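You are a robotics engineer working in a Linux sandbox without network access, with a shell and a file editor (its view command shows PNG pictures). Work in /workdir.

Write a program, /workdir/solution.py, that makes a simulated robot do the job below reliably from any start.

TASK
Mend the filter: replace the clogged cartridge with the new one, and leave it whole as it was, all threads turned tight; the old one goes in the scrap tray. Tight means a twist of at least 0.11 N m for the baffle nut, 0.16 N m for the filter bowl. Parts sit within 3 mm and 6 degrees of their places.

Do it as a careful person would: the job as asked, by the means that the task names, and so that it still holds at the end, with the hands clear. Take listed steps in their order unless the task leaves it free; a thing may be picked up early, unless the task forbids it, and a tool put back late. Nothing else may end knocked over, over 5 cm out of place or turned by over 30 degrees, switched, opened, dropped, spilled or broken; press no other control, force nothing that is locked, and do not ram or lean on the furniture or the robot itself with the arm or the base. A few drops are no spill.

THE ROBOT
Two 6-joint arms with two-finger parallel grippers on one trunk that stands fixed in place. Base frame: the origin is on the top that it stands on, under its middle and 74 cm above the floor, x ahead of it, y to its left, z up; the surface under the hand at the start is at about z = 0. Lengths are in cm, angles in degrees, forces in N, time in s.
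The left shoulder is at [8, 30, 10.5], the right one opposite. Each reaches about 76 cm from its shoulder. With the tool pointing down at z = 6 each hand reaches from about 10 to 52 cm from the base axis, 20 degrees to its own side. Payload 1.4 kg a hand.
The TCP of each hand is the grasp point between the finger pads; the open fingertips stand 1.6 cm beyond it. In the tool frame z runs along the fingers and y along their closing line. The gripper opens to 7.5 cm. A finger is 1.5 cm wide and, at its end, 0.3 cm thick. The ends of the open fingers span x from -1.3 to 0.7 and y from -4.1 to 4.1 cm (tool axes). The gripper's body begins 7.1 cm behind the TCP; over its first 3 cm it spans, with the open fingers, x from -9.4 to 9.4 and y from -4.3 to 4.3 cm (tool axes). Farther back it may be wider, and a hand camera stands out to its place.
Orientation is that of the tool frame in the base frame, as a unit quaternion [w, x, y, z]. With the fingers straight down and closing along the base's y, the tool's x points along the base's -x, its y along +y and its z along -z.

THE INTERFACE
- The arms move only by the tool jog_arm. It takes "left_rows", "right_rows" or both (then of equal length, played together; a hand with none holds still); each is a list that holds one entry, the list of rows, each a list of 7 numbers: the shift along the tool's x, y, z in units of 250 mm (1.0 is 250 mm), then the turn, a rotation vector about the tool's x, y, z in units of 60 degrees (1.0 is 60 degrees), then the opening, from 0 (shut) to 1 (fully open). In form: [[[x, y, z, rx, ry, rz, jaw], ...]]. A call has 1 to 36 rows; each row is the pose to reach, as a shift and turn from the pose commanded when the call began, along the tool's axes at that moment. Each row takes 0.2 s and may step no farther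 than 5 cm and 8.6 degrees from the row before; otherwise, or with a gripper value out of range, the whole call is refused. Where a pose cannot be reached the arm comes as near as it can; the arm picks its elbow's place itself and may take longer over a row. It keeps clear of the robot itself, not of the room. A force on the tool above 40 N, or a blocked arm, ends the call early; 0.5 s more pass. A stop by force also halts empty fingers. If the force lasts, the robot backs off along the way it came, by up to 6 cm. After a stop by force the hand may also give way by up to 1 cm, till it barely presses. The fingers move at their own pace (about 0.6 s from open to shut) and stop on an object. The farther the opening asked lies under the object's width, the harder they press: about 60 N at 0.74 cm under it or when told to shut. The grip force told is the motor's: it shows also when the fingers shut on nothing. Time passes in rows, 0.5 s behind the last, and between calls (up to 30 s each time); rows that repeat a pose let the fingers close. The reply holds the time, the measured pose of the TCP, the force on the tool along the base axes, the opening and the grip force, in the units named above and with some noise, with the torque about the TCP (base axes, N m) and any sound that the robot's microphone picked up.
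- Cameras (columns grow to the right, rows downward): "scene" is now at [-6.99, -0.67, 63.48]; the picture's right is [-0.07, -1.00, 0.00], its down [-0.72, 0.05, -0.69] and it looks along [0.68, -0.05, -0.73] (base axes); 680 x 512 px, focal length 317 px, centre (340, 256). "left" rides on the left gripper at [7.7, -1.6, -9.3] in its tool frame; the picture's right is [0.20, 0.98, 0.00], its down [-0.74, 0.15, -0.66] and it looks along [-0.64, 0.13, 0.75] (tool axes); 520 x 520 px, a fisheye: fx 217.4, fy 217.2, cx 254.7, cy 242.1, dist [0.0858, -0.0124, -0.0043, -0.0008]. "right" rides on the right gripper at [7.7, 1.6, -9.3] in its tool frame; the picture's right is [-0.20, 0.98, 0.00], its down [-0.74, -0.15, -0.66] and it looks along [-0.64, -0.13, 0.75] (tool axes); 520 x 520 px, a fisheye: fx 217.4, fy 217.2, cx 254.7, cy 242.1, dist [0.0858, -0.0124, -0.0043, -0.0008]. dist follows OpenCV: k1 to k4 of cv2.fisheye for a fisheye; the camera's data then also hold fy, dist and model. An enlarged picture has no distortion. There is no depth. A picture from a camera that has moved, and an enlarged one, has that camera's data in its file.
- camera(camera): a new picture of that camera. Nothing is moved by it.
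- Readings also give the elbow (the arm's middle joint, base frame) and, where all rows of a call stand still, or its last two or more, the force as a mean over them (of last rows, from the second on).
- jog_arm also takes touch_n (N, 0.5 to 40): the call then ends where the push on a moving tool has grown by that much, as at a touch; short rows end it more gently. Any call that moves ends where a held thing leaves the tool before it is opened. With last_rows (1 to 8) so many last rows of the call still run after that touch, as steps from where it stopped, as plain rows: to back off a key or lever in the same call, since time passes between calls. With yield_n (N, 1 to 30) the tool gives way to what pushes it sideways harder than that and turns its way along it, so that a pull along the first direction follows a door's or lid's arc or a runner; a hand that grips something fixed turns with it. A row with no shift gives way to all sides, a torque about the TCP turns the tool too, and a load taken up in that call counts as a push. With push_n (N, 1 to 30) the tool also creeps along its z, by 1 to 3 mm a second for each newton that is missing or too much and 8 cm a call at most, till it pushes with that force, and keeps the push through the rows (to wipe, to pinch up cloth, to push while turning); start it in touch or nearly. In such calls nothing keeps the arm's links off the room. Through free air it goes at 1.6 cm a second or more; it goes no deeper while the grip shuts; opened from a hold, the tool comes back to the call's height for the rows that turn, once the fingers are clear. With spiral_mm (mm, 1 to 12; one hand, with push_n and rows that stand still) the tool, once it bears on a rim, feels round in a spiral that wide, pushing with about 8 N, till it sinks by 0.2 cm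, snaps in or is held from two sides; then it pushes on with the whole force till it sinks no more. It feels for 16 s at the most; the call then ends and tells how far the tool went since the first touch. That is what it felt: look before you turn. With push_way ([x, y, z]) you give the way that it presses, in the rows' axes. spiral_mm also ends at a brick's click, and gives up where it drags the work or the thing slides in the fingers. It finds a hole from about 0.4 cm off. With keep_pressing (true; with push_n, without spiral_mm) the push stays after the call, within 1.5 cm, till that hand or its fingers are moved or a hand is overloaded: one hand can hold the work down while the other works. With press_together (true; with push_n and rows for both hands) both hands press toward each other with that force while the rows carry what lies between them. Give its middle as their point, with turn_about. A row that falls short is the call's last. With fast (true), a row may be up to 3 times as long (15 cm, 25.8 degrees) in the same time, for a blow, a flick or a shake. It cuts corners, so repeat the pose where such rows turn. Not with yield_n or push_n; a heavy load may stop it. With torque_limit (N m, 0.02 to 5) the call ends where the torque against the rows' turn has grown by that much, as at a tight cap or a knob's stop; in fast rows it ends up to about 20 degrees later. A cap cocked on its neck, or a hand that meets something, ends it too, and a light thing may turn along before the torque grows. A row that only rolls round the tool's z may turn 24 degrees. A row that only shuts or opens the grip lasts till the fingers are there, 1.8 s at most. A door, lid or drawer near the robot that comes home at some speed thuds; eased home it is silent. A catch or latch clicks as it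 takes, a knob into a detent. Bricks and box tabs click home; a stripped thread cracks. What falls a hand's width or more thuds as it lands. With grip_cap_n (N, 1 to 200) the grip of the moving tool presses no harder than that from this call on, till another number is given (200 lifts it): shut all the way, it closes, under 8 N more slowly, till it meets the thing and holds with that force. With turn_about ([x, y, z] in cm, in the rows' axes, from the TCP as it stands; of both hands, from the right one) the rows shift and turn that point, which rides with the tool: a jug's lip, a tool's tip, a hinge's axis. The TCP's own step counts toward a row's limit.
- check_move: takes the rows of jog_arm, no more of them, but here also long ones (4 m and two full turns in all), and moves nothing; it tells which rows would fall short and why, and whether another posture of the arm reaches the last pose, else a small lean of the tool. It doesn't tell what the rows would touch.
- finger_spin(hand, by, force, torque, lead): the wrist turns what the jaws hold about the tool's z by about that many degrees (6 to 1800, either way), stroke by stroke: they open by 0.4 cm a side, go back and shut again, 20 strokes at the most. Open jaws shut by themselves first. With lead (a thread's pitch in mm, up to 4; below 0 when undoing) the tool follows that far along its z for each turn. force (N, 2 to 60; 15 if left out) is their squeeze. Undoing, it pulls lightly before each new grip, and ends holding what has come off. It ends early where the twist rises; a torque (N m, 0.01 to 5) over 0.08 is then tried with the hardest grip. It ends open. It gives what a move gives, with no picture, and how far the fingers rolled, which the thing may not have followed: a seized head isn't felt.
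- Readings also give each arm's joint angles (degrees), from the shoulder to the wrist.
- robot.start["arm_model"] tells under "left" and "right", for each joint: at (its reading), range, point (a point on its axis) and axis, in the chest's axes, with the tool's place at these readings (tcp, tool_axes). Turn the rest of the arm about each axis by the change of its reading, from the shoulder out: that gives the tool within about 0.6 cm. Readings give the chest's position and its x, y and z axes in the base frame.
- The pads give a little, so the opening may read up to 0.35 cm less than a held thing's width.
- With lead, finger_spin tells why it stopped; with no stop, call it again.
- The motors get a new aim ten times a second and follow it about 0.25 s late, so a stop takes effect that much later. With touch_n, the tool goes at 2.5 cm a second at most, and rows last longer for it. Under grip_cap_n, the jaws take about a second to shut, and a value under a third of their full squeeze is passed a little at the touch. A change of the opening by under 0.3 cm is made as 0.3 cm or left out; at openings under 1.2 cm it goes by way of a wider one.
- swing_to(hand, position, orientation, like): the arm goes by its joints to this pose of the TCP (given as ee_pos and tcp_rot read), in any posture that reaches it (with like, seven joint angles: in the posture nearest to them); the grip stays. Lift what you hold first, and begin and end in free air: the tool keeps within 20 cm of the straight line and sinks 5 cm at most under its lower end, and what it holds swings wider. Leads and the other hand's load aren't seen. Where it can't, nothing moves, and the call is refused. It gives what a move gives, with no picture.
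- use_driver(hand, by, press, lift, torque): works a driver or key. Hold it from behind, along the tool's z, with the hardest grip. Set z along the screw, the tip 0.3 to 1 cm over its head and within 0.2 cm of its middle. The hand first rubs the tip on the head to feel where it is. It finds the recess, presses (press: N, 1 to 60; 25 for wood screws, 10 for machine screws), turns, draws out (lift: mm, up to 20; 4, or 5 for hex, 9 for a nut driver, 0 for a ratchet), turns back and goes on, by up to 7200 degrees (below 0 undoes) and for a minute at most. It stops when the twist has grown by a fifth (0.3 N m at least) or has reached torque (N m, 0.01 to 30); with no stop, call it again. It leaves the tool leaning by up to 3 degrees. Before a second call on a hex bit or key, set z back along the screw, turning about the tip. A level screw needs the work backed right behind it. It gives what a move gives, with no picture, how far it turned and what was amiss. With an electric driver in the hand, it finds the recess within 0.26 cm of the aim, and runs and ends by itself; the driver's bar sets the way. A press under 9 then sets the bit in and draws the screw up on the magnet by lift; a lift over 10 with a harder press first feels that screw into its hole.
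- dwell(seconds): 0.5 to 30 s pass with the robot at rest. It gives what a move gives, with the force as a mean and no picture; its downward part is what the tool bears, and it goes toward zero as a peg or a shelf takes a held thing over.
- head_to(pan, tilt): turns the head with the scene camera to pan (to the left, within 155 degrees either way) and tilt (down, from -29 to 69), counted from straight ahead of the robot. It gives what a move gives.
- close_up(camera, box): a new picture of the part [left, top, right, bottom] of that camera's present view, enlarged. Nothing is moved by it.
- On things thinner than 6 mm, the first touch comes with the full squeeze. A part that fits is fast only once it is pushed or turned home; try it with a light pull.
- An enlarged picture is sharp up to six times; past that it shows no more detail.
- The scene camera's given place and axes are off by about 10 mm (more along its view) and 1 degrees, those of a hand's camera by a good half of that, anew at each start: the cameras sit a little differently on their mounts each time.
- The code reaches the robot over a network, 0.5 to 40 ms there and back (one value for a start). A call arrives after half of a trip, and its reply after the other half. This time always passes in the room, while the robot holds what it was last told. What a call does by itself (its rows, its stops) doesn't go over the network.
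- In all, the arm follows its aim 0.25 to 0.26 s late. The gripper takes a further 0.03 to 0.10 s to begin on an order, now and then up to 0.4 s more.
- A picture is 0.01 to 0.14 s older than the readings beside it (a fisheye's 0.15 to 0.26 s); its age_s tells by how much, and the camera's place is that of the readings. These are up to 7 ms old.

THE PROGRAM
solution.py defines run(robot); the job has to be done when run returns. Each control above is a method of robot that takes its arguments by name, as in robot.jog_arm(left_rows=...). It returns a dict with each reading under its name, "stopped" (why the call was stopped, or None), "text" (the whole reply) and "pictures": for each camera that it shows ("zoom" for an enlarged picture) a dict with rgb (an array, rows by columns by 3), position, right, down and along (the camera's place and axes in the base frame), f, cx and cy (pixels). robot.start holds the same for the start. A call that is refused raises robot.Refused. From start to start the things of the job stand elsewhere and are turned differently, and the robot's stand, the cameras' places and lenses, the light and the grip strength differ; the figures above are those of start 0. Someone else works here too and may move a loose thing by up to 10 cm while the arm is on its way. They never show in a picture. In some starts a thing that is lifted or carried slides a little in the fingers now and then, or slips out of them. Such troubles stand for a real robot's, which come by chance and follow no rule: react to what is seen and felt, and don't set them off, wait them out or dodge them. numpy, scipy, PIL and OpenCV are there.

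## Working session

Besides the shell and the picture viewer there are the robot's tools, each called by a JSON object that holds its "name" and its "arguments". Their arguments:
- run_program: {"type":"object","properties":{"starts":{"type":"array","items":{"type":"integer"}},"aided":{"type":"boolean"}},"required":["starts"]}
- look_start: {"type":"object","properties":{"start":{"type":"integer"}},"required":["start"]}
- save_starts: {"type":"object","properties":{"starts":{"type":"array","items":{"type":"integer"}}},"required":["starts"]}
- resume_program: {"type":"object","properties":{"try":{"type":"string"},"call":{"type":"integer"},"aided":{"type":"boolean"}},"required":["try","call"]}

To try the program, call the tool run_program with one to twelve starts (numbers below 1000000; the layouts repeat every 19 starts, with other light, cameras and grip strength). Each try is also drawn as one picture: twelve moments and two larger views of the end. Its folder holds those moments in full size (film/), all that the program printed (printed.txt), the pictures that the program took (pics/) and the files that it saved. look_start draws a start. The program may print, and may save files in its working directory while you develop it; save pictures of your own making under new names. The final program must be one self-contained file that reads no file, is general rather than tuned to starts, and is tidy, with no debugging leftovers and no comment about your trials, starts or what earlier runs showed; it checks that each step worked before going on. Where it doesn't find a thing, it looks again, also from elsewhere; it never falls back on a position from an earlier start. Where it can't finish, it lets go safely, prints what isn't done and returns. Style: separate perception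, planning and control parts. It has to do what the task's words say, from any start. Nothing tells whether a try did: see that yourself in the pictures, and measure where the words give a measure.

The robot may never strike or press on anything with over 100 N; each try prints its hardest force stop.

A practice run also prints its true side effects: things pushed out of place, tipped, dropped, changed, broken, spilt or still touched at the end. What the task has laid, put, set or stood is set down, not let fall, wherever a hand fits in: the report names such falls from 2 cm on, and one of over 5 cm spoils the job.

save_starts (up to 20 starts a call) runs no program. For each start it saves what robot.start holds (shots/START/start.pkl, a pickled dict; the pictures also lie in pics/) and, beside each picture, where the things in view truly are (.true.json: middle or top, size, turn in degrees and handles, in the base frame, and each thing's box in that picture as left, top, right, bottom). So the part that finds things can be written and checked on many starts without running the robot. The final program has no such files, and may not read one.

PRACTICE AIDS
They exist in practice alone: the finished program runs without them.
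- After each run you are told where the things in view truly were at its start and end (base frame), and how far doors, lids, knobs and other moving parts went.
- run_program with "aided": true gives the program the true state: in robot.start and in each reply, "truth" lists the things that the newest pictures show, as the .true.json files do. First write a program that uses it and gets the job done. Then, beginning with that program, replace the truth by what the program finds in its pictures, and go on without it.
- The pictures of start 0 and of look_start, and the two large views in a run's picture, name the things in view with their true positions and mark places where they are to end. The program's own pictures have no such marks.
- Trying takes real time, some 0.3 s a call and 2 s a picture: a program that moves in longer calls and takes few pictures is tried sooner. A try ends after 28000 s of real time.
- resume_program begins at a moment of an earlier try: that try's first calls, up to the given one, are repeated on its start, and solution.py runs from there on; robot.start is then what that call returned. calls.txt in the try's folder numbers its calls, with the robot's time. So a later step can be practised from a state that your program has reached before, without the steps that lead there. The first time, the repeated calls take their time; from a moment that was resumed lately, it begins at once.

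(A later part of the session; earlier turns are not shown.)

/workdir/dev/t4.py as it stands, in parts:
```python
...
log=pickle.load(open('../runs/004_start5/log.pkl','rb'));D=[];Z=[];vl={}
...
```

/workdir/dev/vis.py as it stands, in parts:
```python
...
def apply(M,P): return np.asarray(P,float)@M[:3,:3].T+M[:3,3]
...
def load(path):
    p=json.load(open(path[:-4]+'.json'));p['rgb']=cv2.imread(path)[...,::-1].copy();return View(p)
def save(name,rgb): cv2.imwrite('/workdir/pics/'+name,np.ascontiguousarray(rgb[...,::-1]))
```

View /workdir/pics/m.png

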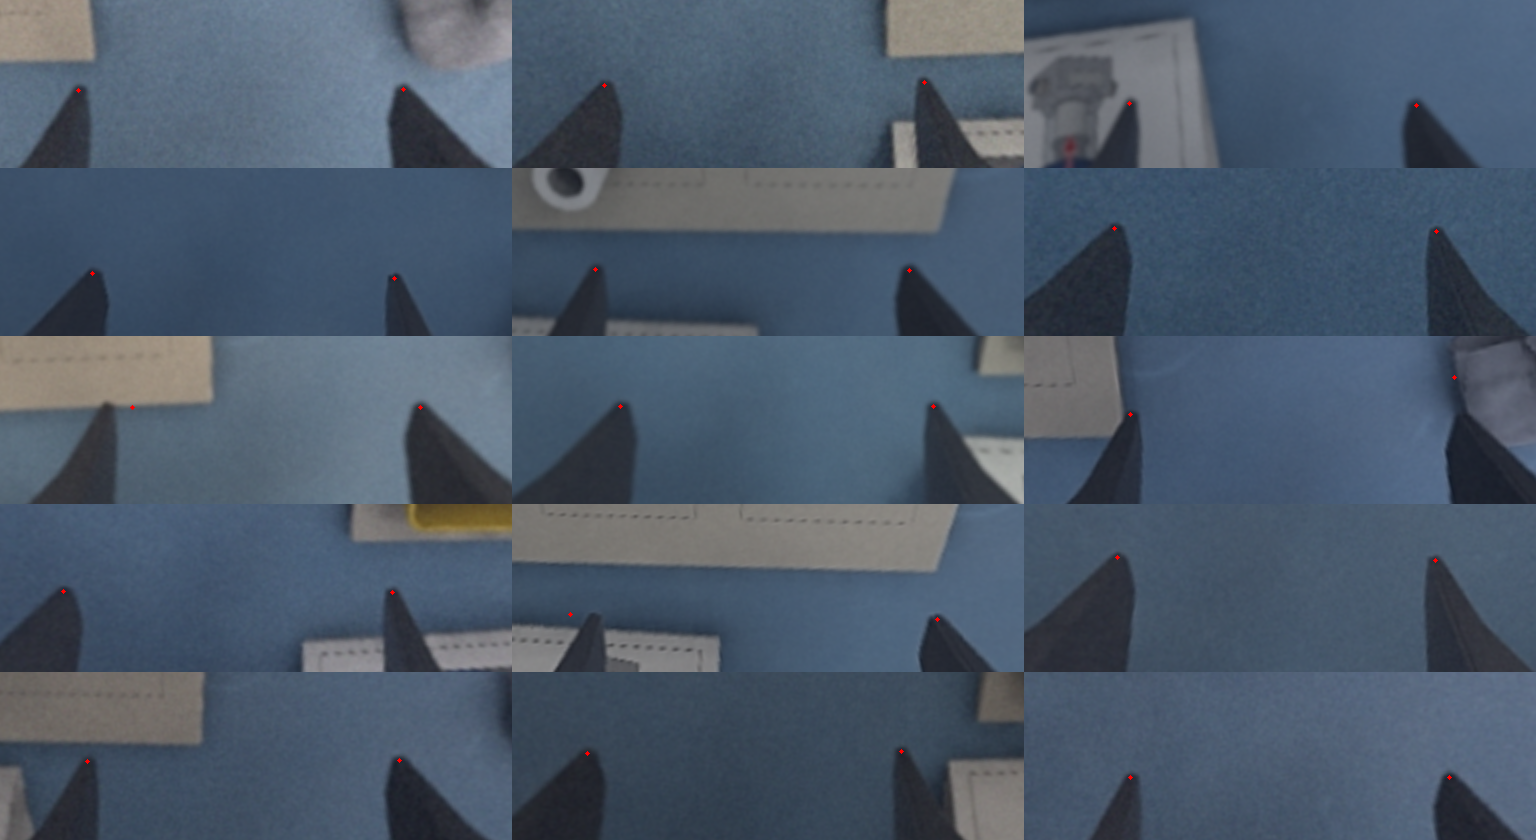

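```bash
mkdir -p /workdir/src; cd /workdir/src; cat > a_head.py <<'EOF'
"""Replaces the clogged cartridge of the air filter on the service board.

Lengths are in cm and angles in degrees unless a name says otherwise.  Poses are
4 x 4 matrices in the board frame: its origin lies on the table under the filter,
x runs to the board's far edge and z up.
"""
from dataclasses import dataclass

import cv2
import numpy as np
from scipy.ndimage import gaussian_filter, map_coordinates
from scipy.spatial.transform import Rotation

BOARD_HALF = (11.0, 25.0)
BOARD_TOP = 0.8
FULL_OPENING = 7.5
FINGERTIP = np.array([0.52, 3.9, 1.44])   # the corner of an open finger that its camera sees
UP = np.array([0.0, 0.0, 1.0])


class Trouble(Exception):
    """A step of the job that did not work."""


# ---------------------------------------------------------------- geometry

def rotation(rotvec):
    return cv2.Rodrigues(np.asarray(rotvec, float))[0]


def rotvec_of(matrix):
    return Rotation.from_matrix(matrix[:3, :3]).as_rotvec()


def pose(position=(0, 0, 0), axes=None):
    matrix = np.eye(4)
    matrix[:3, 3] = position
    if axes is not None:
        matrix[:3, :3] = axes
    return matrix


def inverse(matrix):
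    return pose(-matrix[:3, 3] @ matrix[:3, :3], matrix[:3, :3].T)


def transform(matrix, points):
    return np.asarray(points, float) @ matrix[:3, :3].T + matrix[:3, 3]


def unit(vectors):
    return vectors / np.maximum(np.linalg.norm(vectors, axis=-1, keepdims=True), 1e-12)


def nudged(matrix, step):
    """The pose shifted by step[:3] and turned in place by step[3:] (radians)."""
    return pose(matrix[:3, 3] + step[:3], rotation(step[3:]) @ matrix[:3, :3])


def difference(goal, start):
    """The step that nudges start to goal."""
    return np.r_[goal[:3, 3] - start[:3, 3], rotvec_of(goal[:3, :3] @ start[:3, :3].T)]


def raised(matrix, height):
    return pose(height * UP) @ matrix


def turned(matrix, point, rotvec_deg):
    """The pose turned about an axis through a point."""
    turn = rotation(np.radians(rotvec_deg))
    return pose(point - turn @ point, turn) @ matrix


def tool_pose(position, yaw, lean=0.0):
    """Fingers down, the camera behind the heading yaw, the tips leaning out along it."""
    axes = rotation(np.radians(yaw) * UP) @ np.diag([-1.0, 1.0, -1.0])
    return pose(position, axes @ rotation([0.0, -np.radians(lean), 0.0]))


def cross_matrix(v):
    return np.array([[0, -v[2], v[1]], [v[2], 0, -v[0]], [-v[1], v[0], 0]])

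EOF
cat > b_view.py <<'EOF'

# -------------------------------------------------------------- perception

class View:
    """A picture with its camera's model and pose."""

    def __init__(self, picture, camera_pose=None):
        self.rgb = picture["rgb"]
        self.focal = np.array([picture["f"], picture.get("fy", picture["f"])])
        self.centre = np.array([picture["cx"], picture["cy"]]) - 0.5
        self.dist = picture.get("dist")
        axes = np.array([picture["right"], picture["down"], picture["along"]]).T
        self.told = pose(picture["position"], Rotation.from_matrix(axes).as_matrix())
        self.pose = self.told if camera_pose is None else camera_pose
        self.smooth = gaussian_filter(self.rgb.astype(np.float32), (0.8, 0.8, 0)) + 4

    def pixels(self, in_camera):
        if self.dist is None:
            flat = in_camera[..., :2] / np.maximum(in_camera[..., 2:], 1e-3)
        else:
            radius = np.hypot(in_camera[..., 0], in_camera[..., 1]) + 1e-9
            angle = np.arctan2(radius, in_camera[..., 2])
            bend = np.polyval([*self.dist[::-1], 1.0], np.minimum(angle, 1.4) ** 2)
            flat = in_camera[..., :2] * (angle * bend / radius)[..., None]
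        return flat * self.focal + self.centre

    def project(self, points, camera_pose=None):
        camera_pose = self.pose if camera_pose is None else camera_pose
        return self.pixels(transform(inverse(camera_pose), points))

    def sample(self, pixels):
        """Smoothed colours at these pixels; black outside the picture."""
        where = [pixels[..., 1], pixels[..., 0]]
        return np.stack([map_coordinates(self.smooth[..., c], where, order=1, cval=4.0)
                         for c in range(3)], axis=-1)

    def resample(self, points):
        """The picture as it falls on a grid of points."""
        pixels = self.project(points).astype(np.float32)
        return cv2.remap(self.smooth, pixels[..., 0], pixels[..., 1], cv2.INTER_LINEAR,
                         borderValue=(4, 4, 4))


def warmth(colours):
    """About 0 on the board, below -0.4 on the blue table, above 0.7 on the yellow tray."""
    return np.log(colours[..., 0] / colours[..., 2])


def plane_grid(centre, half_x, half_y, height, step):
    x, y = np.meshgrid(np.arange(-half_x, half_x + step / 2, step),
                       np.arange(-half_y, half_y + step / 2, step), indexing="ij")
    return np.stack([centre[0] + x, centre[1] + y, np.full_like(x, height)], axis=-1)


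def board_outline(step=0.5):
    """Points along the board's top edges, and the outward direction at each."""
    points, outward = [], []
    for axis in (0, 1):
        along = np.arange(-BOARD_HALF[1 - axis] + 0.5, BOARD_HALF[1 - axis] - 0.4, step)
        for sign in (-1, 1):
            edge = np.full((len(along), 3), BOARD_TOP)
            edge[:, axis], edge[:, 1 - axis] = sign * BOARD_HALF[axis], along
            points.append(edge)
            outward.append(np.tile(sign * np.eye(3)[axis], (len(along), 1)))
    return np.vstack(points), np.vstack(outward)


def image_normals(view, points, outward, tangents):
    """Where edge points fall in the picture, and the outward normal of the edge there."""
    pixels = view.project(points)
    along = unit(view.project(points + 0.01 * tangents) - pixels)
    normals = np.c_[along[:, 1], -along[:, 0]]
    away = ((view.project(points + 0.01 * outward) - pixels) * normals).sum(axis=1)
    return pixels, normals * np.where(away < 0, -1.0, 1.0)[:, None]


def peak_offsets(strength, offsets):
    """For each row: the offset of its highest peak, between samples, and that peak's height."""
    rows = np.arange(len(strength))
    best = strength[:, 1:-1].argmax(axis=1) + 1
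    before, top, after = (strength[rows, best + k] for k in (-1, 0, 1))
    shift = 0.5 * (before - after) / np.minimum(before - 2 * top + after, -1e-6)
    is_peak = (before > 0) & (after > 0) & (top >= before) & (top >= after)
    return offsets[best] + np.clip(shift, -1, 1) * (offsets[1] - offsets[0]), top * is_peak


def robust_step(residuals, size, scale, stiffness):
    """One Gauss-Newton step that discounts outliers; also the residuals and the information."""
    now = residuals(np.zeros(size))
    slopes = np.array([(residuals(1e-4 * e) - now) / 1e-4 for e in np.eye(size)]).T
    weights = 1 / (1 + (now / scale) ** 2)
    information = slopes.T @ (slopes * weights[:, None]) + np.diag(stiffness)
    return -np.linalg.solve(information, slopes.T @ (weights * now)), now, information


def locate_camera(view, reach):
    """Sets the view's pose from the board's edges, sought up to reach pixels away.

    Returns the covariance of that pose, or None if the edges were not found.
    """
    points, outward = board_outline()
    tangents = np.cross(UP, outward)
    spans = [span for span in (36, 24, 14, 8) if span <= reach] + [5, 3, 3]
    for span in spans:
        pixels, normals = image_normals(view, points, outward, tangents)
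        offsets = np.arange(-span - 4, span + 4.1, 0.5)
        colours = view.sample(pixels[:, None] + offsets[:, None] * normals[:, None])
        tint, lit = warmth(colours), colours.max(axis=-1) > 22
        inner, outer = tint[:, :-12], tint[:, 12:]
        is_rim = ((inner > -0.25) & (inner < 0.5) & (outer < inner - 0.22)
                  & lit[:, :-12] & lit[:, 12:])
        fall = (colours[:, 5:-7, 0] - colours[:, 7:-5, 0]) * is_rim
        found, height = peak_offsets(fall, offsets[6:-6])
        seen = height > 4
        if seen.sum() < 40:
            return None
        targets = (pixels + found[:, None] * normals)[seen]

        def misses(step):
            moved = view.project(points[seen], nudged(view.pose, step))
            return ((moved - targets) * normals[seen]).sum(axis=1)

        for scale in (span / 2, span / 4, span / 8):
            step, miss, information = robust_step(misses, 6, scale, [1] * 3 + [100] * 3)
            view.pose = nudged(view.pose, step)
    if (np.abs(miss) < 0.5).sum() < max(40, 0.6 * seen.sum()):
        return None
    return 0.3 ** 2 * np.linalg.inv(information)


def find_board(view):
    """The board's pose in the robot's base frame, from a picture of the scene camera."""
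    step, centre = 0.5, (36.0, 0.0)
    tint = np.clip(warmth(view.resample(plane_grid(centre, 40, 60, BOARD_TOP, step))), -0.5, -0.1)
    points, outward = board_outline()
    best = (-np.inf, None)
    for yaw in np.arange(-30, 31, 3):
        turn = rotation(np.radians(yaw) * UP)
        kernel = np.zeros((101, 131), np.float32)
        for side in (-1, 1):
            cells = np.round((points + side * outward) @ turn.T / step).astype(int)
            np.add.at(kernel, (cells[:, 0] + 50, cells[:, 1] + 65), -side)
        score = cv2.filter2D(tint, -1, kernel)
        i, j = np.unravel_index(score.argmax(), score.shape)
        if score[i, j] > best[0]:
            best = (score[i, j], pose([centre[0] - 40 + i * step, -60 + j * step, 0], turn))
    view.pose = inverse(best[1]) @ view.told
    if locate_camera(view, 14) is None:
        return None
    tilted = view.told @ inverse(view.pose)
    sight = tilted[:3, 3] - view.told[:3, 3]
    foot = view.told[:3, 3] - sight * view.told[2, 3] / sight[2]
    return pose(foot, rotation(np.arctan2(tilted[1, 0], tilted[0, 0]) * UP))


def find_camera_mount(view):
    """The hand camera's pose on the tool, from the tips of the open fingers.

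    The view's pose must be the nominal mount.  Returns None if the tips do not agree.
    """
    camera, middle = view.pose[:3, 3], FINGERTIP * [1, 0, 1]
    across = np.array([0.0, 1.0, 0.0])
    onward = np.cross(across, unit((middle - camera) * [1, 0, 1]))
    a, b = np.meshgrid(np.arange(-256, 256) * 0.025, np.arange(80, -88, -1) * 0.025)
    grid = middle + a[..., None] * across + b[..., None] * onward
    brightness = view.resample(grid).max(axis=-1)
    sights = []
    for half in (np.s_[:, :256], np.s_[:, 256:]):
        patch = brightness[half]
        level = (np.percentile(patch[-25:], 12) + np.median(patch[:70])) / 2
        for _ in range(2):
            dark = cv2.morphologyEx(np.uint8(patch < level), cv2.MORPH_OPEN, np.ones((5, 5)))
            count, labels = cv2.connectedComponents(dark)
            sizes = np.bincount(labels[-1], minlength=count)[1:]
            if not sizes.any():
                return None
            rows, columns = np.nonzero(labels == sizes.argmax() + 1)
            top = rows.min()
            tip, shank = rows < top + 8, (rows > top + 10) & (rows < top + 25)
            column = int(columns[tip].mean())
            if top < 15 or not shank.any() or not 15 <= column <= 240:
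                return None
            level = (np.median(patch[rows[shank], columns[shank]])
                     + np.median(patch[top - 14:top - 5, column - 15:column + 15])) / 2
        sights.append(unit(grid[half][rows[tip], columns[tip]].mean(axis=0) - camera))
    tips = [FINGERTIP * [1, -1, 1], FINGERTIP]
    crosswise = [np.eye(3) - np.outer(sight, sight) for sight in sights]
    place = np.linalg.solve(sum(crosswise), sum(m @ tip for m, tip in zip(crosswise, tips)))
    if np.linalg.norm(crosswise[0] @ (place - tips[0])) > 0.09 or np.linalg.norm(place - camera) > 3:
        return None
    return pose(place, view.pose[:3, :3])

EOF
cat > d_arm.py <<'EOF'

# ---------------------------------------------------------------- planning

class Kinematics:
    """One arm's joints, placed in the board frame."""

    MOVING = [0, 1, 3, 4, 5, 6]

    def __init__(self, model, chest):
        self.home = np.radians(model["at"])[self.MOVING]
        self.low, self.high = np.radians(model["range"])[self.MOVING].T
        self.points = transform(chest, model["point"])[self.MOVING]
        self.axes = unit(np.array(model["axis"])[self.MOVING] @ chest[:3, :3].T)
        tool_axes = Rotation.from_matrix(np.array(model["tool_axes"]).T).as_matrix()
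        self.tool = chest @ pose(model["tcp"], tool_axes)

    def forward(self, joints):
        """The tool's pose and the Jacobian at these joint angles (radians)."""
        link, points, axes = np.eye(4), np.empty((6, 3)), np.empty((6, 3))
        for i, (point, axis) in enumerate(zip(self.points, self.axes)):
            points[i], axes[i] = transform(link, point), link[:3, :3] @ axis
            turn = rotation(axis * (joints[i] - self.home[i]))
            link = link @ pose(point - turn @ point, turn)
        tool = link @ self.tool
        return tool, np.vstack([np.cross(axes, tool[:3, 3] - points).T, axes.T])

    def solve(self, goal, joints):
        """The joint angles for a pose, from a guess and without regard to their ranges."""
        weights = np.array([1, 1, 1, 20, 20, 20])
        for _ in range(40):
            tool, jacobian = self.forward(joints)
            miss, jacobian = difference(goal, tool) * weights, jacobian * weights[:, None]
            if np.linalg.norm(miss) < 0.01:
                return joints
            step = jacobian.T @ np.linalg.solve(jacobian @ jacobian.T + 0.3 * np.eye(6), miss)
            joints = joints + step * min(1.0, 0.5 / np.abs(step).max())
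        return None


class PoseError:
    """How far the tool truly lies from its reading: a Gaussian process over the postures."""

    def __init__(self):
        self.fixes = []
        self.weights = None

    @staticmethod
    def features(tool, jacobian):
        """How the tool's pose answers to errors of the joints and of the arm's stand."""
        stand = np.block([[np.eye(3), -cross_matrix(tool[:3, 3])], [np.zeros((3, 3)), np.eye(3)]])
        return jacobian, stand * [1.5, 1.5, 0.3, 0.005, 0.005, 0.02]

    @staticmethod
    def kernel(a, b):
        (joints_a, (arm_a, stand_a), moves_a), (joints_b, (arm_b, stand_b), moves_b) = a, b
        gap = np.degrees(np.linalg.norm(joints_a - joints_b))
        spread = (2.0 ** 2 + 0.5 ** 2 * np.exp(-0.5 * (gap / 60) ** 2)
                  + 0.2 ** 2 * np.exp(-0.5 * (gap / 20) ** 2) * 0.85 ** abs(moves_a - moves_b))
        return spread * np.radians(1) ** 2 * arm_a @ arm_b.T + stand_a @ stand_b.T

    def learn(self, state, error, covariance):
        self.fixes = self.fixes[-29:] + [(state, error, covariance)]
        gram = np.block([[self.kernel(a[0], b[0]) + (a[2] if a is b else 0) for b in self.fixes]
                         for a in self.fixes])
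        errors = np.concatenate([fix[1] for fix in self.fixes])
        self.weights = np.linalg.solve(gram, errors).reshape(-1, 6)

    def predict(self, state):
        if not self.fixes:
            return np.zeros(6)
        return sum(self.kernel(state, fix[0]) @ w for fix, w in zip(self.fixes, self.weights))

EOF
cat > e_hand.py <<'EOF'

# ----------------------------------------------------------------- control

class Link:
    """Calls the robot and keeps its latest readings."""

    def __init__(self, robot):
        self.robot = robot
        self.readings = dict(robot.start)

    def call(self, control, **arguments):
        reply = getattr(self.robot, control)(**arguments)
        self.readings.update(reply)
        return reply


class Hand:
    """One arm, steered by where its camera says the tool truly is."""

    def __init__(self, link, side, board):
        self.link, self.side = link, side
        self.from_base = inverse(board)
        start = link.robot.start
        chest = pose(start["chest position"], np.array(start["chest axes"]).T)
        self.arm = Kinematics(start["arm_model"][side], self.from_base @ chest)
        self.error = PoseError()
        self.moves = 0
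        self.opening = FULL_OPENING
        self.mount = inverse(self.read_pose()) @ self.from_base @ View(start["pictures"][side]).told
        self.aim = self.read_pose()

    def reading(self, name):
        return self.link.readings[f"{self.side}_{name}"]

    def joints(self):
        return np.radians(self.reading("joint angles"))[Kinematics.MOVING]

    def read_pose(self):
        w, x, y, z = self.reading("tcp_rot")
        return self.from_base @ pose(self.reading("ee_pos"), Rotation.from_quat([x, y, z, w]).as_matrix())

    def state(self, joints):
        return joints, PoseError.features(*self.arm.forward(joints)), self.moves

    def pose(self):
        """Where the tool truly is."""
        return nudged(self.read_pose(), self.error.predict(self.state(self.joints())))

    def reading_for(self, goal, joints):
        """The reading and the joint angles at which the tool is truly at the goal."""
        for _ in range(2):
            reading = nudged(goal, -self.error.predict(self.state(joints)))
            solved = self.arm.solve(reading, joints)
            if solved is None:
                return reading, None
            joints = solved
        return reading, joints

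    def picture(self):
        return self.link.call("camera", camera=self.side)["pictures"][self.side]

    def close_up(self, box):
        reply = self.link.call("close_up", camera=self.side, box=[int(v) for v in box])
        return reply["pictures"]["zoom"]

    def look(self):
        """Takes a picture and learns from the board in it where the tool truly is."""
        view = View(self.picture(), self.pose() @ self.mount)
        covariance = locate_camera(view, 36 if len(self.error.fixes) < 2 else 8)
        if covariance is None:
            view.pose = self.pose() @ self.mount
            view.located = False
            return view
        view.located = True
        tool = view.pose @ inverse(self.mount)
        lever = np.eye(6)
        lever[:3, 3:] = -cross_matrix(tool[:3, 3] - view.pose[:3, 3])
        noise = lever @ covariance @ lever.T + np.diag([0.015] * 3 + [0.001] * 3) ** 2
        error = difference(tool, self.read_pose())
        debug("fix", "surprise", show(error - self.error.predict(self.state(self.joints()))), "sd", np.sqrt(np.diag(noise))[:3].round(2))
        self.error.learn(self.state(self.joints()), error, noise)
        return view

    def calibrate_mount(self):
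        mount = find_camera_mount(View(self.close_up([135, 150, 375, 290]), self.mount))
        if mount is not None:
            debug("mount", (mount - self.mount)[:3, 3].round(2))
            self.mount = mount
        return mount is not None

    def play(self, readings, opening=None, hold=2, **options):
        """Sends the tool through these poses of its reading, counted from its present aim."""
        if opening is not None:
            self.opening = opening
        rows = []
        for reading in readings:
            step = inverse(self.aim) @ reading
            rows.append([*map(float, step[:3, 3] / 25), *map(float, np.degrees(rotvec_of(step)) / 60),
                         self.opening / FULL_OPENING])
        rows += rows[-1:] * min(hold, 36 - len(rows))
        reply = self.link.call("jog_arm", **{f"{self.side}_rows": [rows]}, **options)
        self.moves += 1
        self.aim = self.read_pose() if reply["stopped"] else readings[-1]
        debug("  play", len(rows), "at", show_pose(self.pose()), "lag", show(difference(self.read_pose(), readings[-1])), "F", self.reading("ft_force"), "T", self.reading("torque"), "w", self.reading("gripper_width"), self.reading("finger_force"), "j", self.reading("joint angles"), reply["stopped"], options, {k: v for k, v in reply.items() if not k.startswith(("left_", "right_", "chest", "head pan", "left joints", "right joints")) and k not in ("t", "text", "truth", "pictures", "stopped")})
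        return reply

    def move(self, *goals, stride=2.0, opening=None, hold=2, free=True, **options):
        """Moves the tool on straight lines through true poses."""
        if free:
            self.aim = self.read_pose()
        joints = self.joints()
        start = nudged(self.aim, self.error.predict(self.state(joints)))
        readings = []
        for goal in goals:
            step = difference(goal, start)
            count = int(max(np.linalg.norm(step[:3]) / stride, np.degrees(np.linalg.norm(step[3:])) / 6)) + 1
            for k in range(1, count + 1):
                reading, solved = self.reading_for(nudged(start, step * k / count), joints)
                joints = joints if solved is None else solved
                readings.append(reading)
            start = goal
        for first in range(0, len(readings), 32):
            last = first + 32 >= len(readings)
            reply = self.play(readings[first:first + 32], opening, hold if last else 0, **options)
            if reply["stopped"]:
                break
        return reply

    def settle(self, goal, within=0.08, degrees=0.5, tries=4):
        for _ in range(tries):
            miss = difference(goal, self.pose())
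            if np.linalg.norm(miss[:3]) < within and np.degrees(np.linalg.norm(miss[3:])) < degrees:
                return
            self.move(goal)

    def set_jaws(self, opening, force=200, rows=1):
        return self.play([self.aim] * rows, opening, hold=0, grip_cap_n=force)

EOF
cat > dbg.py <<'EOF'

import pickle
LOG = []
def debug(*a):
    print(*a)
def show(step):
    return "[%.2f %.2f %.2f | %.1f %.1f %.1f]" % (*step[:3], *np.degrees(step[3:]))
def show_pose(m):
    yaw = np.degrees(np.arctan2(-m[0, 1], m[1, 1]))
    t = rotation(np.radians(-yaw) * UP) @ m[:3, 2]
    return "[%.2f %.2f %.2f yaw %.1f lean %.1f side %.1f]" % (*m[:3, 3], yaw, np.degrees(np.arcsin(t[0])), np.degrees(np.arcsin(t[1])))
def truth(link, *names):
    tr = link.readings.get("truth") or []
    c = next((t["centre"] for t in tr if t["name"] == "filter service board"), None)
    if c is not None: link.origin = np.array([c[0], c[1], 0])
    out = {}
    for t in tr:
        if t["name"] in names and "centre" in t:
            out[t["name"]] = (np.array(t["centre"]) - link.origin, t["yaw"], t["tilt"])
            print("   TRUE", t["name"], (np.array(t["centre"]) - link.origin).round(2), "yaw", t["yaw"], "tilt", t["tilt"], t["foot_top_z"])
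    return out
EOF
cat > /workdir/dev/exp_base.py <<'EOF'

ALL = ("bowl guard", "filter bowl", "baffle nut", "cartridge", "clogged cartridge", "filter head")
def begin(robot, side, calibrate=True):
    link = Link(robot)
    truth(link, "cartridge")
    board = find_board(View(robot.start["pictures"]["scene"]))
    print("board", board[:3, 3].round(2), np.degrees(rotvec_of(board)).round(1), link.origin)
    hand = Hand(link, side, board)
    sgn = 1 if side == "left" else -1
    if calibrate:
        hand.move(tool_pose(hand.pose()[:3, 3] + [-3, 0, 5], 0, 20))
        hand.move(tool_pose([-13, sgn * 14, 17], 0, 10))
        print(hand.calibrate_mount())
        hand.look()
    return link, hand
def heading(hand, p):
    d = np.array(p)[:2] - hand.arm.points[0, :2]
    return np.degrees(np.arctan2(d[1], d[0]))
def snap(hand, name, box=(170, 110, 340, 280)):
    v = hand.look()
    z = hand.close_up(box)
    LOG.append(dict(name=name, fish={k: v_ for k, v_ in hand.link.readings["pictures"].items()}, view=v.rgb, pose=v.pose, zoom=z, tool=hand.pose(), mount=hand.mount, truth=hand.link.readings.get("truth"), origin=hand.link.origin, side=hand.side, width=hand.reading("gripper_width")))
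    pickle.dump(LOG, open("log.pkl", "wb"))
    print("SNAP", name, show_pose(hand.pose()))
    return v
EOF
cat > /workdir/dev/exp1.py <<'EOF'

def run(robot):
    link, hand = begin(robot, "left")
    yaw = heading(hand, [0, 0])
    hand.move(tool_pose([0, 0, 17], yaw, 15)); hand.look()
    g = tool_pose([0, 0, 9], yaw, 15)
    hand.move(raised(g, 3.5)); hand.look(); hand.move(g); hand.settle(g); snap(hand, "guard pre"); hand.settle(g)
    r = hand.set_jaws(0); print(r["text"])
    snap(hand, "guard gripped"); truth(link, *ALL)
    for k in range(1, 7):
        hand.move(raised(g, 0.4 * k), stride=0.2, free=False)
    snap(hand, "guard pulled"); truth(link, *ALL)
    hand.move(raised(g, 10), stride=1)
    snap(hand, "guard lifted"); truth(link, *ALL)
    spot = np.array([-6, 19, 0]); y2 = heading(hand, spot)
    p = tool_pose(spot + [0, 0, 4.8], y2, 15)
    hand.move(raised(p, 14), raised(p, 1.5))
    snap(hand, "guard over board"); truth(link, "bowl guard")
    r = hand.move(raised(p, -1), stride=0.2, touch_n=4); print(r["text"])
    snap(hand, "guard down"); truth(link, "bowl guard")
    hand.set_jaws(7.5)
    hand.move(raised(p, 8))
    snap(hand, "guard left"); truth(link, "bowl guard")
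    hand.move(raised(p, 12), tool_pose([0, 0, 17], yaw, 15)); snap(hand, "bowl above")
    b = tool_pose([0, 0, 7.8], yaw, 0)
    hand.move(raised(b, 5)); hand.look(); hand.move(b); hand.settle(b); snap(hand, "bowl pre"); hand.settle(b)
    hand.set_jaws(0, 30); snap(hand, "bowl gripped"); truth(link, "filter bowl")
    for k in range(3):
        r = link.call("finger_spin", hand="left", by=-360, force=30, lead=-1.5); print(r["text"])
        snap(hand, "bowl spun"); truth(link, "filter bowl")
EOF
cat > /workdir/dev/build.sh <<'EOF'
#!/bin/bash
cd /workdir/src
cat [a-y]_*.py dbg.py "${@/#//workdir/dev/}" > /workdir/solution.py
python3 -m py_compile /workdir/solution.py
EOF
chmod +x /workdir/dev/build.sh; /workdir/dev/build.sh exp_base.py exp1.py; cd /workdir; python3 - <<'EOF'
import solution as S, pickle, json, numpy as np, time
E=[]
for s in range(59):
    d=pickle.load(open(f'shots/{s}/start.pkl','rb'));t=json.load(open(f'shots/{s}/pics/000_scene.true.json'))
    c=[x for x in t['things'] if x['name']=='filter service board'][0]['centre']
    t0=time.time();b=S.find_board(S.View(d['pictures']['scene']))
    if b is None: print(s,'none');continue
    E.append([*(b[:2,3]-c[:2]),np.degrees(S.rotvec_of(b)[2])])
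E=np.array(E);print(E.mean(0),E.std(0),abs(E).max(0),time.time()-t0)
EOF
```

```text
[-0.29882898  0.13046489 -0.12721506] [1.08603226 0.97665089 0.57596066] [2.70130762 3.06947944 1.55633858] 0.07180356979370117
```

{"name": "run_program", "arguments": {"starts": [5], "aided": true}}

```text
start 5: the program ran to its end; ended at 53 s after 60 calls; force stops 1, the hardest at 49 N; side effects: filter head was pushed out of place; picture: runs/007_start5/film.png
truly, at the start (base frame, cm): cartridge middle [30.3, 26.2, 2.5], turned 45.0 degrees; baffle nut middle [34.0, 14.0, 9.0], turned -90.0 degrees; filter bowl middle [34.0, 14.0, 9.0], turned -90.0 degrees; bowl guard middle [34.0, 14.0, 7.9], turned -90.0 degrees; clogged cartridge middle [34.0, 14.0, 6.6], turned -90.0 degrees; scrap tray top [38.5, -3.5, 1.2], turned -90.0 degrees; yellow cloth middle [26.6, -33.0, 1.7], its own corners [[36.7, -30.4, 0.8], [34.6, -38.5, 0.1], [21.4, -36.5, 0.1], [21.7, -22.9, 0.1]], 29% lying open; filter head middle [34.0, 14.0, 5.2], turned -90.0 degrees; filter service board middle [34.0, 14.0, 1.0], turned -90.0 degrees; filter leaflet middle [58.2, 7.7, 13.3], turned -93.0 degrees; scrap tray middle [38.5, -3.5, 2.2], turned -90.0 degrees; grey t-shirt middle [30.7, 61.7, 4.4], its own corners (two of the hem, then the upper outer ends) [[31.6, 52.3, 0.4], [28.8, 62.7, 0.2], [43.6, 53.6, 1.2], [24.8, 54.8, 0.1]], the middle of its top edge [34.0, 72.7, 0.4], 12% lying open
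truly, at the end (base frame, cm): cartridge middle [30.3, 26.2, 2.5], turned 45.0 degrees; filter bowl middle [27.7, 32.7, 9.0], turned -53.0 degrees; bowl guard middle [27.7, 32.7, 7.9], turned -53.0 degrees; scrap tray top [38.5, -3.5, 1.2], turned -90.0 degrees; filter service board middle [34.0, 14.0, 1.0], turned -90.0 degrees; yellow cloth middle [26.6, -33.0, 1.7], its own corners [[36.7, -30.4, 0.8], [34.6, -38.5, 0.1], [21.4, -36.5, 0.1], [21.7, -22.9, 0.1]], 29% lying open; scrap tray middle [38.5, -3.5, 2.2], turned -90.0 degrees; filter head middle [27.7, 32.7, 5.2], turned -53.0 degrees; filter leaflet middle [58.2, 7.7, 13.3], turned -93.0 degrees
 53.9]
stops so far: 1, the hardest at 49 N
fingers rolled: 0.0
strokes: 0
stopped: the jaws are shut, and hold nothing
fix surprise [0.00 0.01 0.00 | -0.0 0.0 0.0] sd [0.02 0.03 0.02]
SNAP bowl spun [0.02 0.11 7.79 yaw -27.7 lean -0.2 side 0.1]
   TRUE filter bowl [-6.3 18.7  9. ] yaw -53.0 tilt 0 [4.3, 13.7]
t: 50.9
left_ee_pos: [34.35, 14.59, 7.74]
left_tcp_rot: [-0.024, 0.251, 0.968, 0.006]
left_ft_force: [0.2, -1.2, 0.1]
left_mean force: [0.01, -0.12, -0.02]
left_torque: [0.01, -0.03, 0.03]
left_gripper_width: 0.0
left_finger_force: 35.7
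left_joint angles: [28.7, 24.2, 0.0, 86.5, 72.2, 90.0, -0.5]
left_elbow: [17.3, 23.78, 34.59]
right_ee_pos: [40.0, -29.82, 13.08]
right_tcp_rot: [0.004, 0.001, 1.0, 0.002]
right_ft_force: [0.6, -0.2, -0.4]
right_mean force: [0.11, -0.04, 0.28]
right_torque: [0.01, 0.0, -0.01]
right_gripper_width: 7.5
right_finger_force: 0.0
right_joint angles: [0.2, 24.9, 0.0, 72.8, 81.9, 89.8, 0.3]
right_elbow: [19.1, -30.0, 34.51]
chest position: [-0.01, 0.0, 10.49]
chest axes: [[1.0, 0.0, 0.0], [0.0, 1.0, 0.0], [0.0, 0.0, 1.0]]
head pan, tilt: [23.3, 53.9]
stops so far: 1, the hardest at 49 N
fingers rolled: 0.0
strokes: 0
stopped: the jaws are shut, and hold nothing
fix surprise [-0.00 0.01 -0.00 | -0.0 0.0 -0.0] sd [0.02 0.03 0.02]
SNAP bowl spun [0.02 0.11 7.78 yaw -27.7 lean -0.3 side 0.1]
   TRUE filter bowl [-6.3 18.7  9. ] yaw -53.0 tilt 0 [4.3, 13.7]
t: 53.1
left_ee_pos: [34.35, 14.59, 7.74]
left_tcp_rot: [-0.024, 0.251, 0.968, 0.006]
left_ft_force: [-0.4, -0.9, 0.9]
left_mean force: [0.16, 0.01, 0.19]
left_torque: [0.0, -0.01, -0.03]
left_gripper_width: 0.0
left_finger_force: 35.5
left_joint angles: [28.7, 24.2, 0.0, 86.5, 72.2, 90.0, -0.5]
left_elbow: [17.3, 23.78, 34.59]
right_ee_pos: [40.0, -29.82, 13.08]
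right_tcp_rot: [0.004, 0.001, 1.0, 0.002]
right_ft_force: [0.2, 1.2, -0.1]
right_mean force: [0.3, 0.18, -0.04]
right_torque: [-0.01, -0.01, -0.01]
right_gripper_width: 7.5
right_finger_force: 0.1
right_joint angles: [0.2, 24.9, 0.0, 72.8, 81.9, 89.8, 0.3]
right_elbow: [19.1, -30.0, 34.51]
chest position: [-0.01, 0.0, 10.49]
chest axes: [[1.0, 0.0, 0.0], [0.0, 1.0, 0.0], [0.0, 0.0, 1.0]]
head pan, tilt: [23.3, 53.9]
stops so far: 1, the hardest at 49 N
fingers rolled: 0.0
strokes: 0
stopped: the jaws are shut, and hold nothing
fix surprise [-0.00 0.00 -0.00 | -0.0 0.0 -0.0] sd [0.02 0.03 0.02]
SNAP bowl spun [0.02 0.11 7.78 yaw -27.7 lean -0.3 side 0.1]
   TRUE filter bowl [-6.3 18.7  9. ] yaw -53.0 tilt 0 [4.3, 13.7]
```

```bash
cd /workdir; grep -v -E '^(left|right|chest|head pan|t:)' runs/007_start5/printed.txt | cut -c1-230 | head -75
```

```text
   TRUE cartridge [-3.7 12.2  2.5] yaw 45.0 tilt 0 [0.8, 4.2]
board [34.6  14.69  0.  ] [ 0.   0.  -0.3] [34. 14.  0.]
  play 6 at [2.00 15.06 18.13 yaw 0.2 lean 19.9 side 0.1] lag [-0.04 -0.05 0.03 | 0.1 0.1 0.2] F [2.4, -0.3, 0.9] T [0.04, -0.02, -0.03] w 7.5 0.0 j [0.6, 0.0, 0.0, 91.6, 68.5, 90.3, 0.4] None {} {}
  play 10 at [-12.77 14.14 16.89 yaw -0.5 lean 10.4 side -0.0] lag [0.23 0.14 -0.11 | -0.0 -0.4 -0.5] F [1.6, 0.6, 0.5] T [0.01, -0.01, 0.0] w 7.5 0.0 j [3.7, -23.3, 0.0, 111.9, 80.9, 90.4, 2.8] None {} {}
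mount [-0.02  0.22  1.32]
True
fix surprise [0.51 0.74 0.41 | -1.0 -2.4 1.0] sd [0.02 0.06 0.06]
  play 12 at [-0.16 0.07 16.94 yaw -27.3 lean 14.8 side -0.1] lag [-0.16 0.08 -0.06 | 0.0 0.2 0.5] F [-1.2, 1.5, -0.8] T [0.02, -0.03, 0.0] w 7.5 0.0 j [30.0, 9.6, 0.0, 84.7, 73.3, 91.0, 1.2] None {} {}
fix surprise [-0.39 -0.39 -0.32 | 0.4 -0.3 -0.0] sd [0.03 0.04 0.02]
  play 5 at [0.10 -0.04 12.56 yaw -27.8 lean 15.0 side 0.2] lag [0.10 -0.04 0.06 | 0.2 -0.2 0.0] F [1.1, -1.1, 1.5] T [0.05, 0.01, 0.01] w 7.5 0.1 j [29.1, 9.5, 0.0, 94.1, 63.9, 90.6, -0.1] None {} {}
fix surprise [-0.06 -0.12 -0.00 | 0.0 -0.0 -0.2] sd [0.03 0.04 0.02]
  play 4 at [-0.13 0.05 9.03 yaw -28.0 lean 14.7 side 0.0] lag [-0.14 0.04 0.04 | 0.2 0.3 -0.2] F [-0.3, -0.3, 0.6] T [0.03, -0.01, 0.05] w 7.5 0.1 j [28.7, 9.6, 0.0, 102.0, 56.2, 90.4, -0.2] None {} {}
  play 3 at [-0.03 -0.01 8.93 yaw -27.9 lean 14.8 side -0.1] lag [-0.03 -0.01 -0.07 | -0.0 0.2 -0.0] F [-1.3, 0.9, -0.4] T [0.0, -0.01, 0.0] w 7.5 0.1 j [28.7, 9.7, 0.0, 102.1, 55.7, 90.2, -0.2] None {} {}
fix surprise [-0.02 0.03 -0.02 | 0.1 -0.1 0.0] sd [0.02 0.04 0.02]
SNAP guard pre [-0.04 0.02 8.91 yaw -27.9 lean 14.8 side -0.0]
  play 3 at [0.08 -0.04 9.01 yaw -27.8 lean 15.1 side -0.3] lag [0.08 -0.04 0.01 | -0.3 0.0 0.1] F [0.1, 0.3, -0.5] T [0.0, 0.01, 0.0] w 7.5 0.0 j [28.6, 9.7, 0.0, 101.9, 55.7, 90.1, -0.2] None {} {}
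  play 3 at [0.04 0.02 8.98 yaw -27.9 lean 15.3 side 0.1] lag [0.04 0.02 -0.03 | -0.1 -0.3 -0.0] F [0.2, 0.2, -1.0] T [0.03, 0.0, 0.03] w 7.5 0.0 j [28.7, 9.4, 0.0, 102.3, 55.5, 90.3, -0.2] None {} {}
  play 1 at [-0.06 -0.11 9.03 yaw -27.9 lean 15.2 side -0.2] lag [-0.06 -0.11 0.02 | -0.3 -0.1 -0.0] F [1.2, -1.4, 1.5] T [0.04, 0.02, -0.01] w 5.08 57.7 j [28.8, 9.4, 0.0, 102.2, 55.6, 90.1, -0.1] None {'grip_cap_n': 200} {}
fix surprise [0.04 0.07 0.00 | -0.1 0.1 0.1] sd [0.02 0.04 0.02]
SNAP guard gripped [-0.02 -0.05 9.03 yaw -27.7 lean 15.2 side -0.2]
   TRUE cartridge [-3.7 12.2  2.5] yaw 45.0 tilt 0 [0.8, 4.2]
   TRUE baffle nut [0.  0.1 9.1] yaw -90.0 tilt 0 [8.3, 9.8]
   TRUE filter bowl [0.  0.1 9. ] yaw -90.0 tilt 0 [4.3, 13.7]
   TRUE bowl guard [0.  0.  7.9] yaw -90.0 tilt 0 [5.0, 10.8]
   TRUE clogged cartridge [0.  0.  6.6] yaw -90.0 tilt 0 [4.9, 8.3]
   TRUE filter head [0.  0.  5.2] yaw -90.0 tilt 0 [0.8, 9.5]
  play 4 at [-0.08 -0.08 9.32 yaw -27.9 lean 15.1 side -0.2] lag [-0.08 -0.08 -0.08 | -0.3 0.0 0.0] F [-0.7, 1.0, -4.2] T [-0.06, -0.02, -0.02] w 5.08 57.5 j [28.9, 9.4, 0.0, 101.6, 56.4, 90.2, -0.1] None {} {}
  play 4 at [-0.07 -0.08 9.58 yaw -27.9 lean 15.1 side -0.2] lag [-0.07 -0.08 -0.22 | -0.3 0.0 0.0] F [-0.6, 0.2, -4.4] T [0.0, 0.0, 0.01] w 5.08 58.4 j [29.0, 9.4, 0.0, 100.9, 57.0, 90.2, -0.1] None {} {}
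  play 4 at [-0.07 -0.09 10.00 yaw -27.9 lean 15.1 side -0.1] lag [-0.06 -0.09 -0.20 | -0.2 -0.0 0.0] F [0.3, 0.4, -4.0] T [-0.01, -0.01, 0.02] w 5.08 57.9 j [29.0, 9.4, 0.0, 100.0, 58.0, 90.2, -0.1] None {} {}
  play 4 at [-0.17 -0.02 10.42 yaw -27.8 lean 14.8 side -0.1] lag [-0.17 -0.01 -0.18 | 0.0 0.2 0.0] F [0.0, 0.4, -4.3] T [-0.01, 0.03, 0.0] w 5.08 58.5 j [29.0, 9.2, 0.0, 99.2, 59.2, 90.4, 0.0] None {} {}
  play 5 at [-0.14 -0.03 10.77 yaw -27.8 lean 14.8 side -0.1] lag [-0.14 -0.02 -0.23 | 0.0 0.2 0.1] F [0.2, 0.8, -3.6] T [-0.02, -0.03, 0.0] w 5.08 57.7 j [29.0, 9.2, 0.0, 98.4, 60.0, 90.4, 0.0] None {} {}
  play 5 at [-0.18 -0.00 11.15 yaw -27.8 lean 14.8 side 0.0] lag [-0.18 0.00 -0.25 | 0.1 0.1 0.1] F [0.0, 0.7, -3.9] T [-0.03, -0.01, -0.01] w 5.08 57.9 j [29.0, 9.2, 0.0, 97.6, 60.9, 90.4, 0.0] None {} {}
fix surprise [0.01 0.01 -0.04 | 0.1 0.2 0.0] sd [0.03 0.04 0.02]
SNAP guard pulled [-0.17 0.02 11.10 yaw -27.8 lean 14.7 side 0.1]
   TRUE cartridge [-3.7 12.2  2.5] yaw 45.0 tilt 0 [0.8, 4.2]
   TRUE baffle nut [-0.1  0.1 11.1] yaw -90.0 tilt 0 [10.4, 11.9]
   TRUE filter bowl [-0.1  0.1 11.1] yaw -90.0 tilt 0 [6.4, 15.8]
   TRUE bowl guard [-0.1  0.1 10. ] yaw -90.0 tilt 0 [7.1, 12.9]
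   TRUE clogged cartridge [-0.2  0.1  8.7] yaw -90.0 tilt 0 [7.0, 10.4]
   TRUE filter head [-0.2  0.1  7.2] yaw -90.0 tilt 0 [2.8, 11.6]
  play 10 at [0.07 0.10 19.04 yaw -28.1 lean 15.1 side 0.1] lag [0.07 0.10 0.04 | 0.1 -0.1 -0.2] F [-2.3, 1.2, -5.2] T [0.03, -0.04, 0.04] w 5.08 57.6 j [28.8, 11.4, 0.0, 76.8, 79.1, 90.4, -0.6] None {} {}
fix surprise [-0.00 -0.16 0.07 | 0.0 0.0 -0.2] sd [0.04 0.06 0.02]
SNAP guard lifted [0.05 -0.03 19.10 yaw -28.3 lean 15.2 side 0.1]
   TRUE cartridge [-3.7 12.2  2.5] yaw 45.0 tilt 0 [0.8, 4.2]
   TRUE baffle nut [ 0.1  0.  19.1] yaw -90.0 tilt 0 [18.3, 19.8]
   TRUE filter bowl [ 0.1  0.  19. ] yaw -90.0 tilt 0 [14.3, 23.8]
   TRUE bowl guard [ 0.1  0.  18. ] yaw -90.0 tilt 0 [15.0, 20.9]
   TRUE clogged cartridge [ 0.1  0.  16.6] yaw -90.0 tilt 0 [14.9, 18.3]
   TRUE filter head [ 0.1  0.  15.2] yaw -90.0 tilt 0 [10.8, 19.5]
  play 19 at [-6.18 18.83 8.98 yaw 9.6 lean 15.9 side -0.3] lag [-0.15 -0.16 2.64 | -0.1 -1.0 -0.0] F [-3.1, -0.2, 6.1] T [-0.06, -0.28, 0.03] w 5.08 58.0 j [-6.5, -13.9, 0.0, 124.8, 55.6, 91.0, 1.7] stopped in row 18 (left hand):
fix surprise [0.11 -0.02 0.00 | -0.1 -0.1 0.1] sd [0.02 0.07 0.09]
SNAP guard over board [-6.07 18.80 8.98 yaw 9.6 lean 16.0 side -0.4]
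   TRUE bowl guard [-6.3 18.8  7.9] yaw -53.0 tilt 0 [5.0, 10.8]
  play 28 at [-6.05 18.86 9.01 yaw 9.7 lean 16.1 side -0.5] lag [0.02 -0.13 5.15 | -0.3 -1.2 0.1] F [-1.8, -1.0, 1.4] T [-0.02, -0.17, -0.04] w 5.08 58.3 j [-6.7, -14.0, 0.0, 124.9, 55.5, 91.0, 1.7] stopped in row 2 (left hand): t
stops so far: 1, the hardest at 49 N
stopped in row 2 (left hand): the force on the tool changed by as much as was asked; the commanded pose now lies on the row's line, as far along as the tool got
fix surprise [-0.13 -0.41 0.42 | 0.4 1.2 0.6] sd [0.02 0.07 0.09]
SNAP guard down [-6.16 18.76 9.05 yaw 10.0 lean 15.8 side -0.3]
   TRUE bowl guard [-6.3 18.8  7.9] yaw -53.0 tilt 0 [5.0, 10.8]
  play 1 at [-6.24 18.71 9.00 yaw 10.1 lean 15.2 side -0.1] lag [-0.09 -0.05 -0.04 | 0.2 0.6 0.0] F [-1.3, 0.0, -1.0] T [0.0, -0.05, 0.02] w 7.5 0.0 j [-6.4, -13.6, 0.0, 124.7, 56.0, 91.2, 1.9] None {'grip_cap_n': 200} {'stops so 
  play 4 at [-6.04 18.99 12.71 yaw 9.7 lean 15.2 side 0.1] lag [-0.04 -0.01 -0.09 | 0.2 -0.2 0.1] F [-1.8, -0.3, -1.0] T [0.02, -0.01, 0.0] w 7.5 0.0 j [-7.0, -13.3, 0.0, 116.1, 64.4, 91.2, 0.9] None {} {'stops so far': '1, the ha
fix surprise [0.03 -0.02 0.07 | -0.1 0.4 -0.2] sd [0.03 0.06 0.11]
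SNAP guard left [-6.04 19.01 12.70 yaw 9.5 lean 15.1 side 0.1]
   TRUE bowl guard [-6.3 18.7  7.9] yaw -53.0 tilt 0 [5.0, 10.8]
  play 15 at [-0.03 -0.09 17.11 yaw -27.8 lean 14.8 side -0.2] lag [-0.03 -0.10 0.11 | -0.1 0.3 0.1] F [-1.0, 1.1, -1.0] T [0.01, -0.01, -0.02] w 7.5 0.0 j [28.8, 10.4, 0.0, 82.6, 74.5, 90.1, -0.1] None {} {'stops so far': '1, the
fix surprise [0.01 0.07 0.03 | -0.0 -0.1 0.1] sd [0.03 0.04 0.02]
SNAP bowl above [-0.02 -0.03 17.14 yaw -27.7 lean 14.9 side -0.2]
  play 5 at [0.05 0.01 12.96 yaw -28.1 lean 0.0 side 0.0] lag [0.05 0.01 0.17 | 0.0 -0.1 -0.2] F [-2.5, 0.0, -0.6] T [0.01, 0.0, 0.0] w 7.5 0.1 j [28.7, 24.0, 0.0, 75.2, 83.3, 89.9, -0.6] None {} {'stops so far': '1, the hardest a
fix surprise [0.02 -0.15 -0.03 | -0.2 -0.1 -0.0] sd [0.02 0.03 0.02]
  play 5 at [-0.01 -0.06 7.82 yaw -28.1 lean 0.1 side -0.0] lag [-0.01 -0.06 0.02 | -0.1 -0.1 -0.2] F [-0.2, -0.2, -0.4] T [0.0, 0.05, 0.0] w 7.5 0.1 j [28.7, 23.9, 0.0, 86.9, 71.6, 89.9, -0.5] None {} {'stops so far': '1, the har
fix surprise [-0.01 -0.04 -0.03 | -0.1 -0.1 0.0] sd [0.02 0.03 0.02]
SNAP bowl pre [-0.01 -0.10 7.80 yaw -28.0 lean 0.2 side -0.1]
  play 3 at [0.04 0.05 7.68 yaw -27.7 lean -0.1 side -0.4] lag [0.04 0.05 -0.12 | -0.3 0.2 0.2] F [-1.2, 1.1, -0.3] T [-0.01, 0.0, 0.01] w 7.5 0.0 j [28.3, 24.1, 0.0, 86.8, 71.7, 89.6, -0.5] None {} {'stops so far': '1, the hardes
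  play 3 at [-0.06 0.03 7.77 yaw -27.9 lean -0.2 side 0.1] lag [-0.06 0.03 -0.03 | 0.2 0.1 -0.0] F [-1.1, 1.6, -0.6] T [0.01, 0.02, 0.01] w 7.5 0.1 j [28.7, 24.1, 0.0, 86.7, 72.0, 90.0, -0.4] None {} {'stops so far': '1, the harde
  play 1 at [-0.03 0.03 7.79 yaw -27.9 lean -0.2 side 0.1] lag [-0.03 0.02 -0.01 | 0.2 0.1 -0.0] F [0.1, 0.8, 0.2] T [0.01, 0.03, -0.03] w 0.0 35.7 j [28.7, 24.2, 0.0, 86.5, 72.2, 90.0, -0.5] None {'grip_cap_n': 30} {'stops so far
```

```bash
cd /workdir/dev; cat >> t4.py <<'EOF'
v=View(log[0][2]['pictures']['right']);v.pose=Z[1].pose
print('cam in tool',apply(np.linalg.inv(Tool),v.pose[:3,3]))
ims=[]
for y in (-4.5,0):
    xs=np.arange(-14,14,0.04);zs=np.arange(-24,4,0.04);G=np.stack(np.meshgrid(xs,zs),-1)
    P=apply(Tool,np.stack([G[...,0]+0.25,np.full_like(G[...,0],y),G[...,1]-0.3],-1));m=v.project(P).astype('f')
    im=np.clip(cv2.remap(v.rgb,m[...,0],m[...,1],cv2.INTER_CUBIC)*1.6,0,255).astype('u1')
    for i in range(0,700,50): im[::3,i]=(255,0,0) if i==350 else (90,200,90)
    for i in range(0,700,50): im[i,::3]=(255,0,0) if i==600 else (90,200,90)
    ims.append(im)
sc=cv2.imread('../shots/13/pics/000_scene.png')[...,::-1]
a=cv2.resize(np.clip(sc[10:230,90:310]*1.7,0,255).astype('u1'),(700,700),interpolation=cv2.INTER_CUBIC)
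sc=cv2.imread('../shots/9/pics/000_scene.png')[...,::-1]
b=cv2.resize(np.clip(sc[10:220,0:210]*1.9,0,255).astype('u1'),(700,700),interpolation=cv2.INTER_CUBIC)
save('m.png',np.vstack([np.hstack(ims),np.hstack([a,b])]))
EOF
python3 t4.py | tail -1
```

```text
cam in tool [ -0.43796426 -27.84807181  -8.00317625]
```

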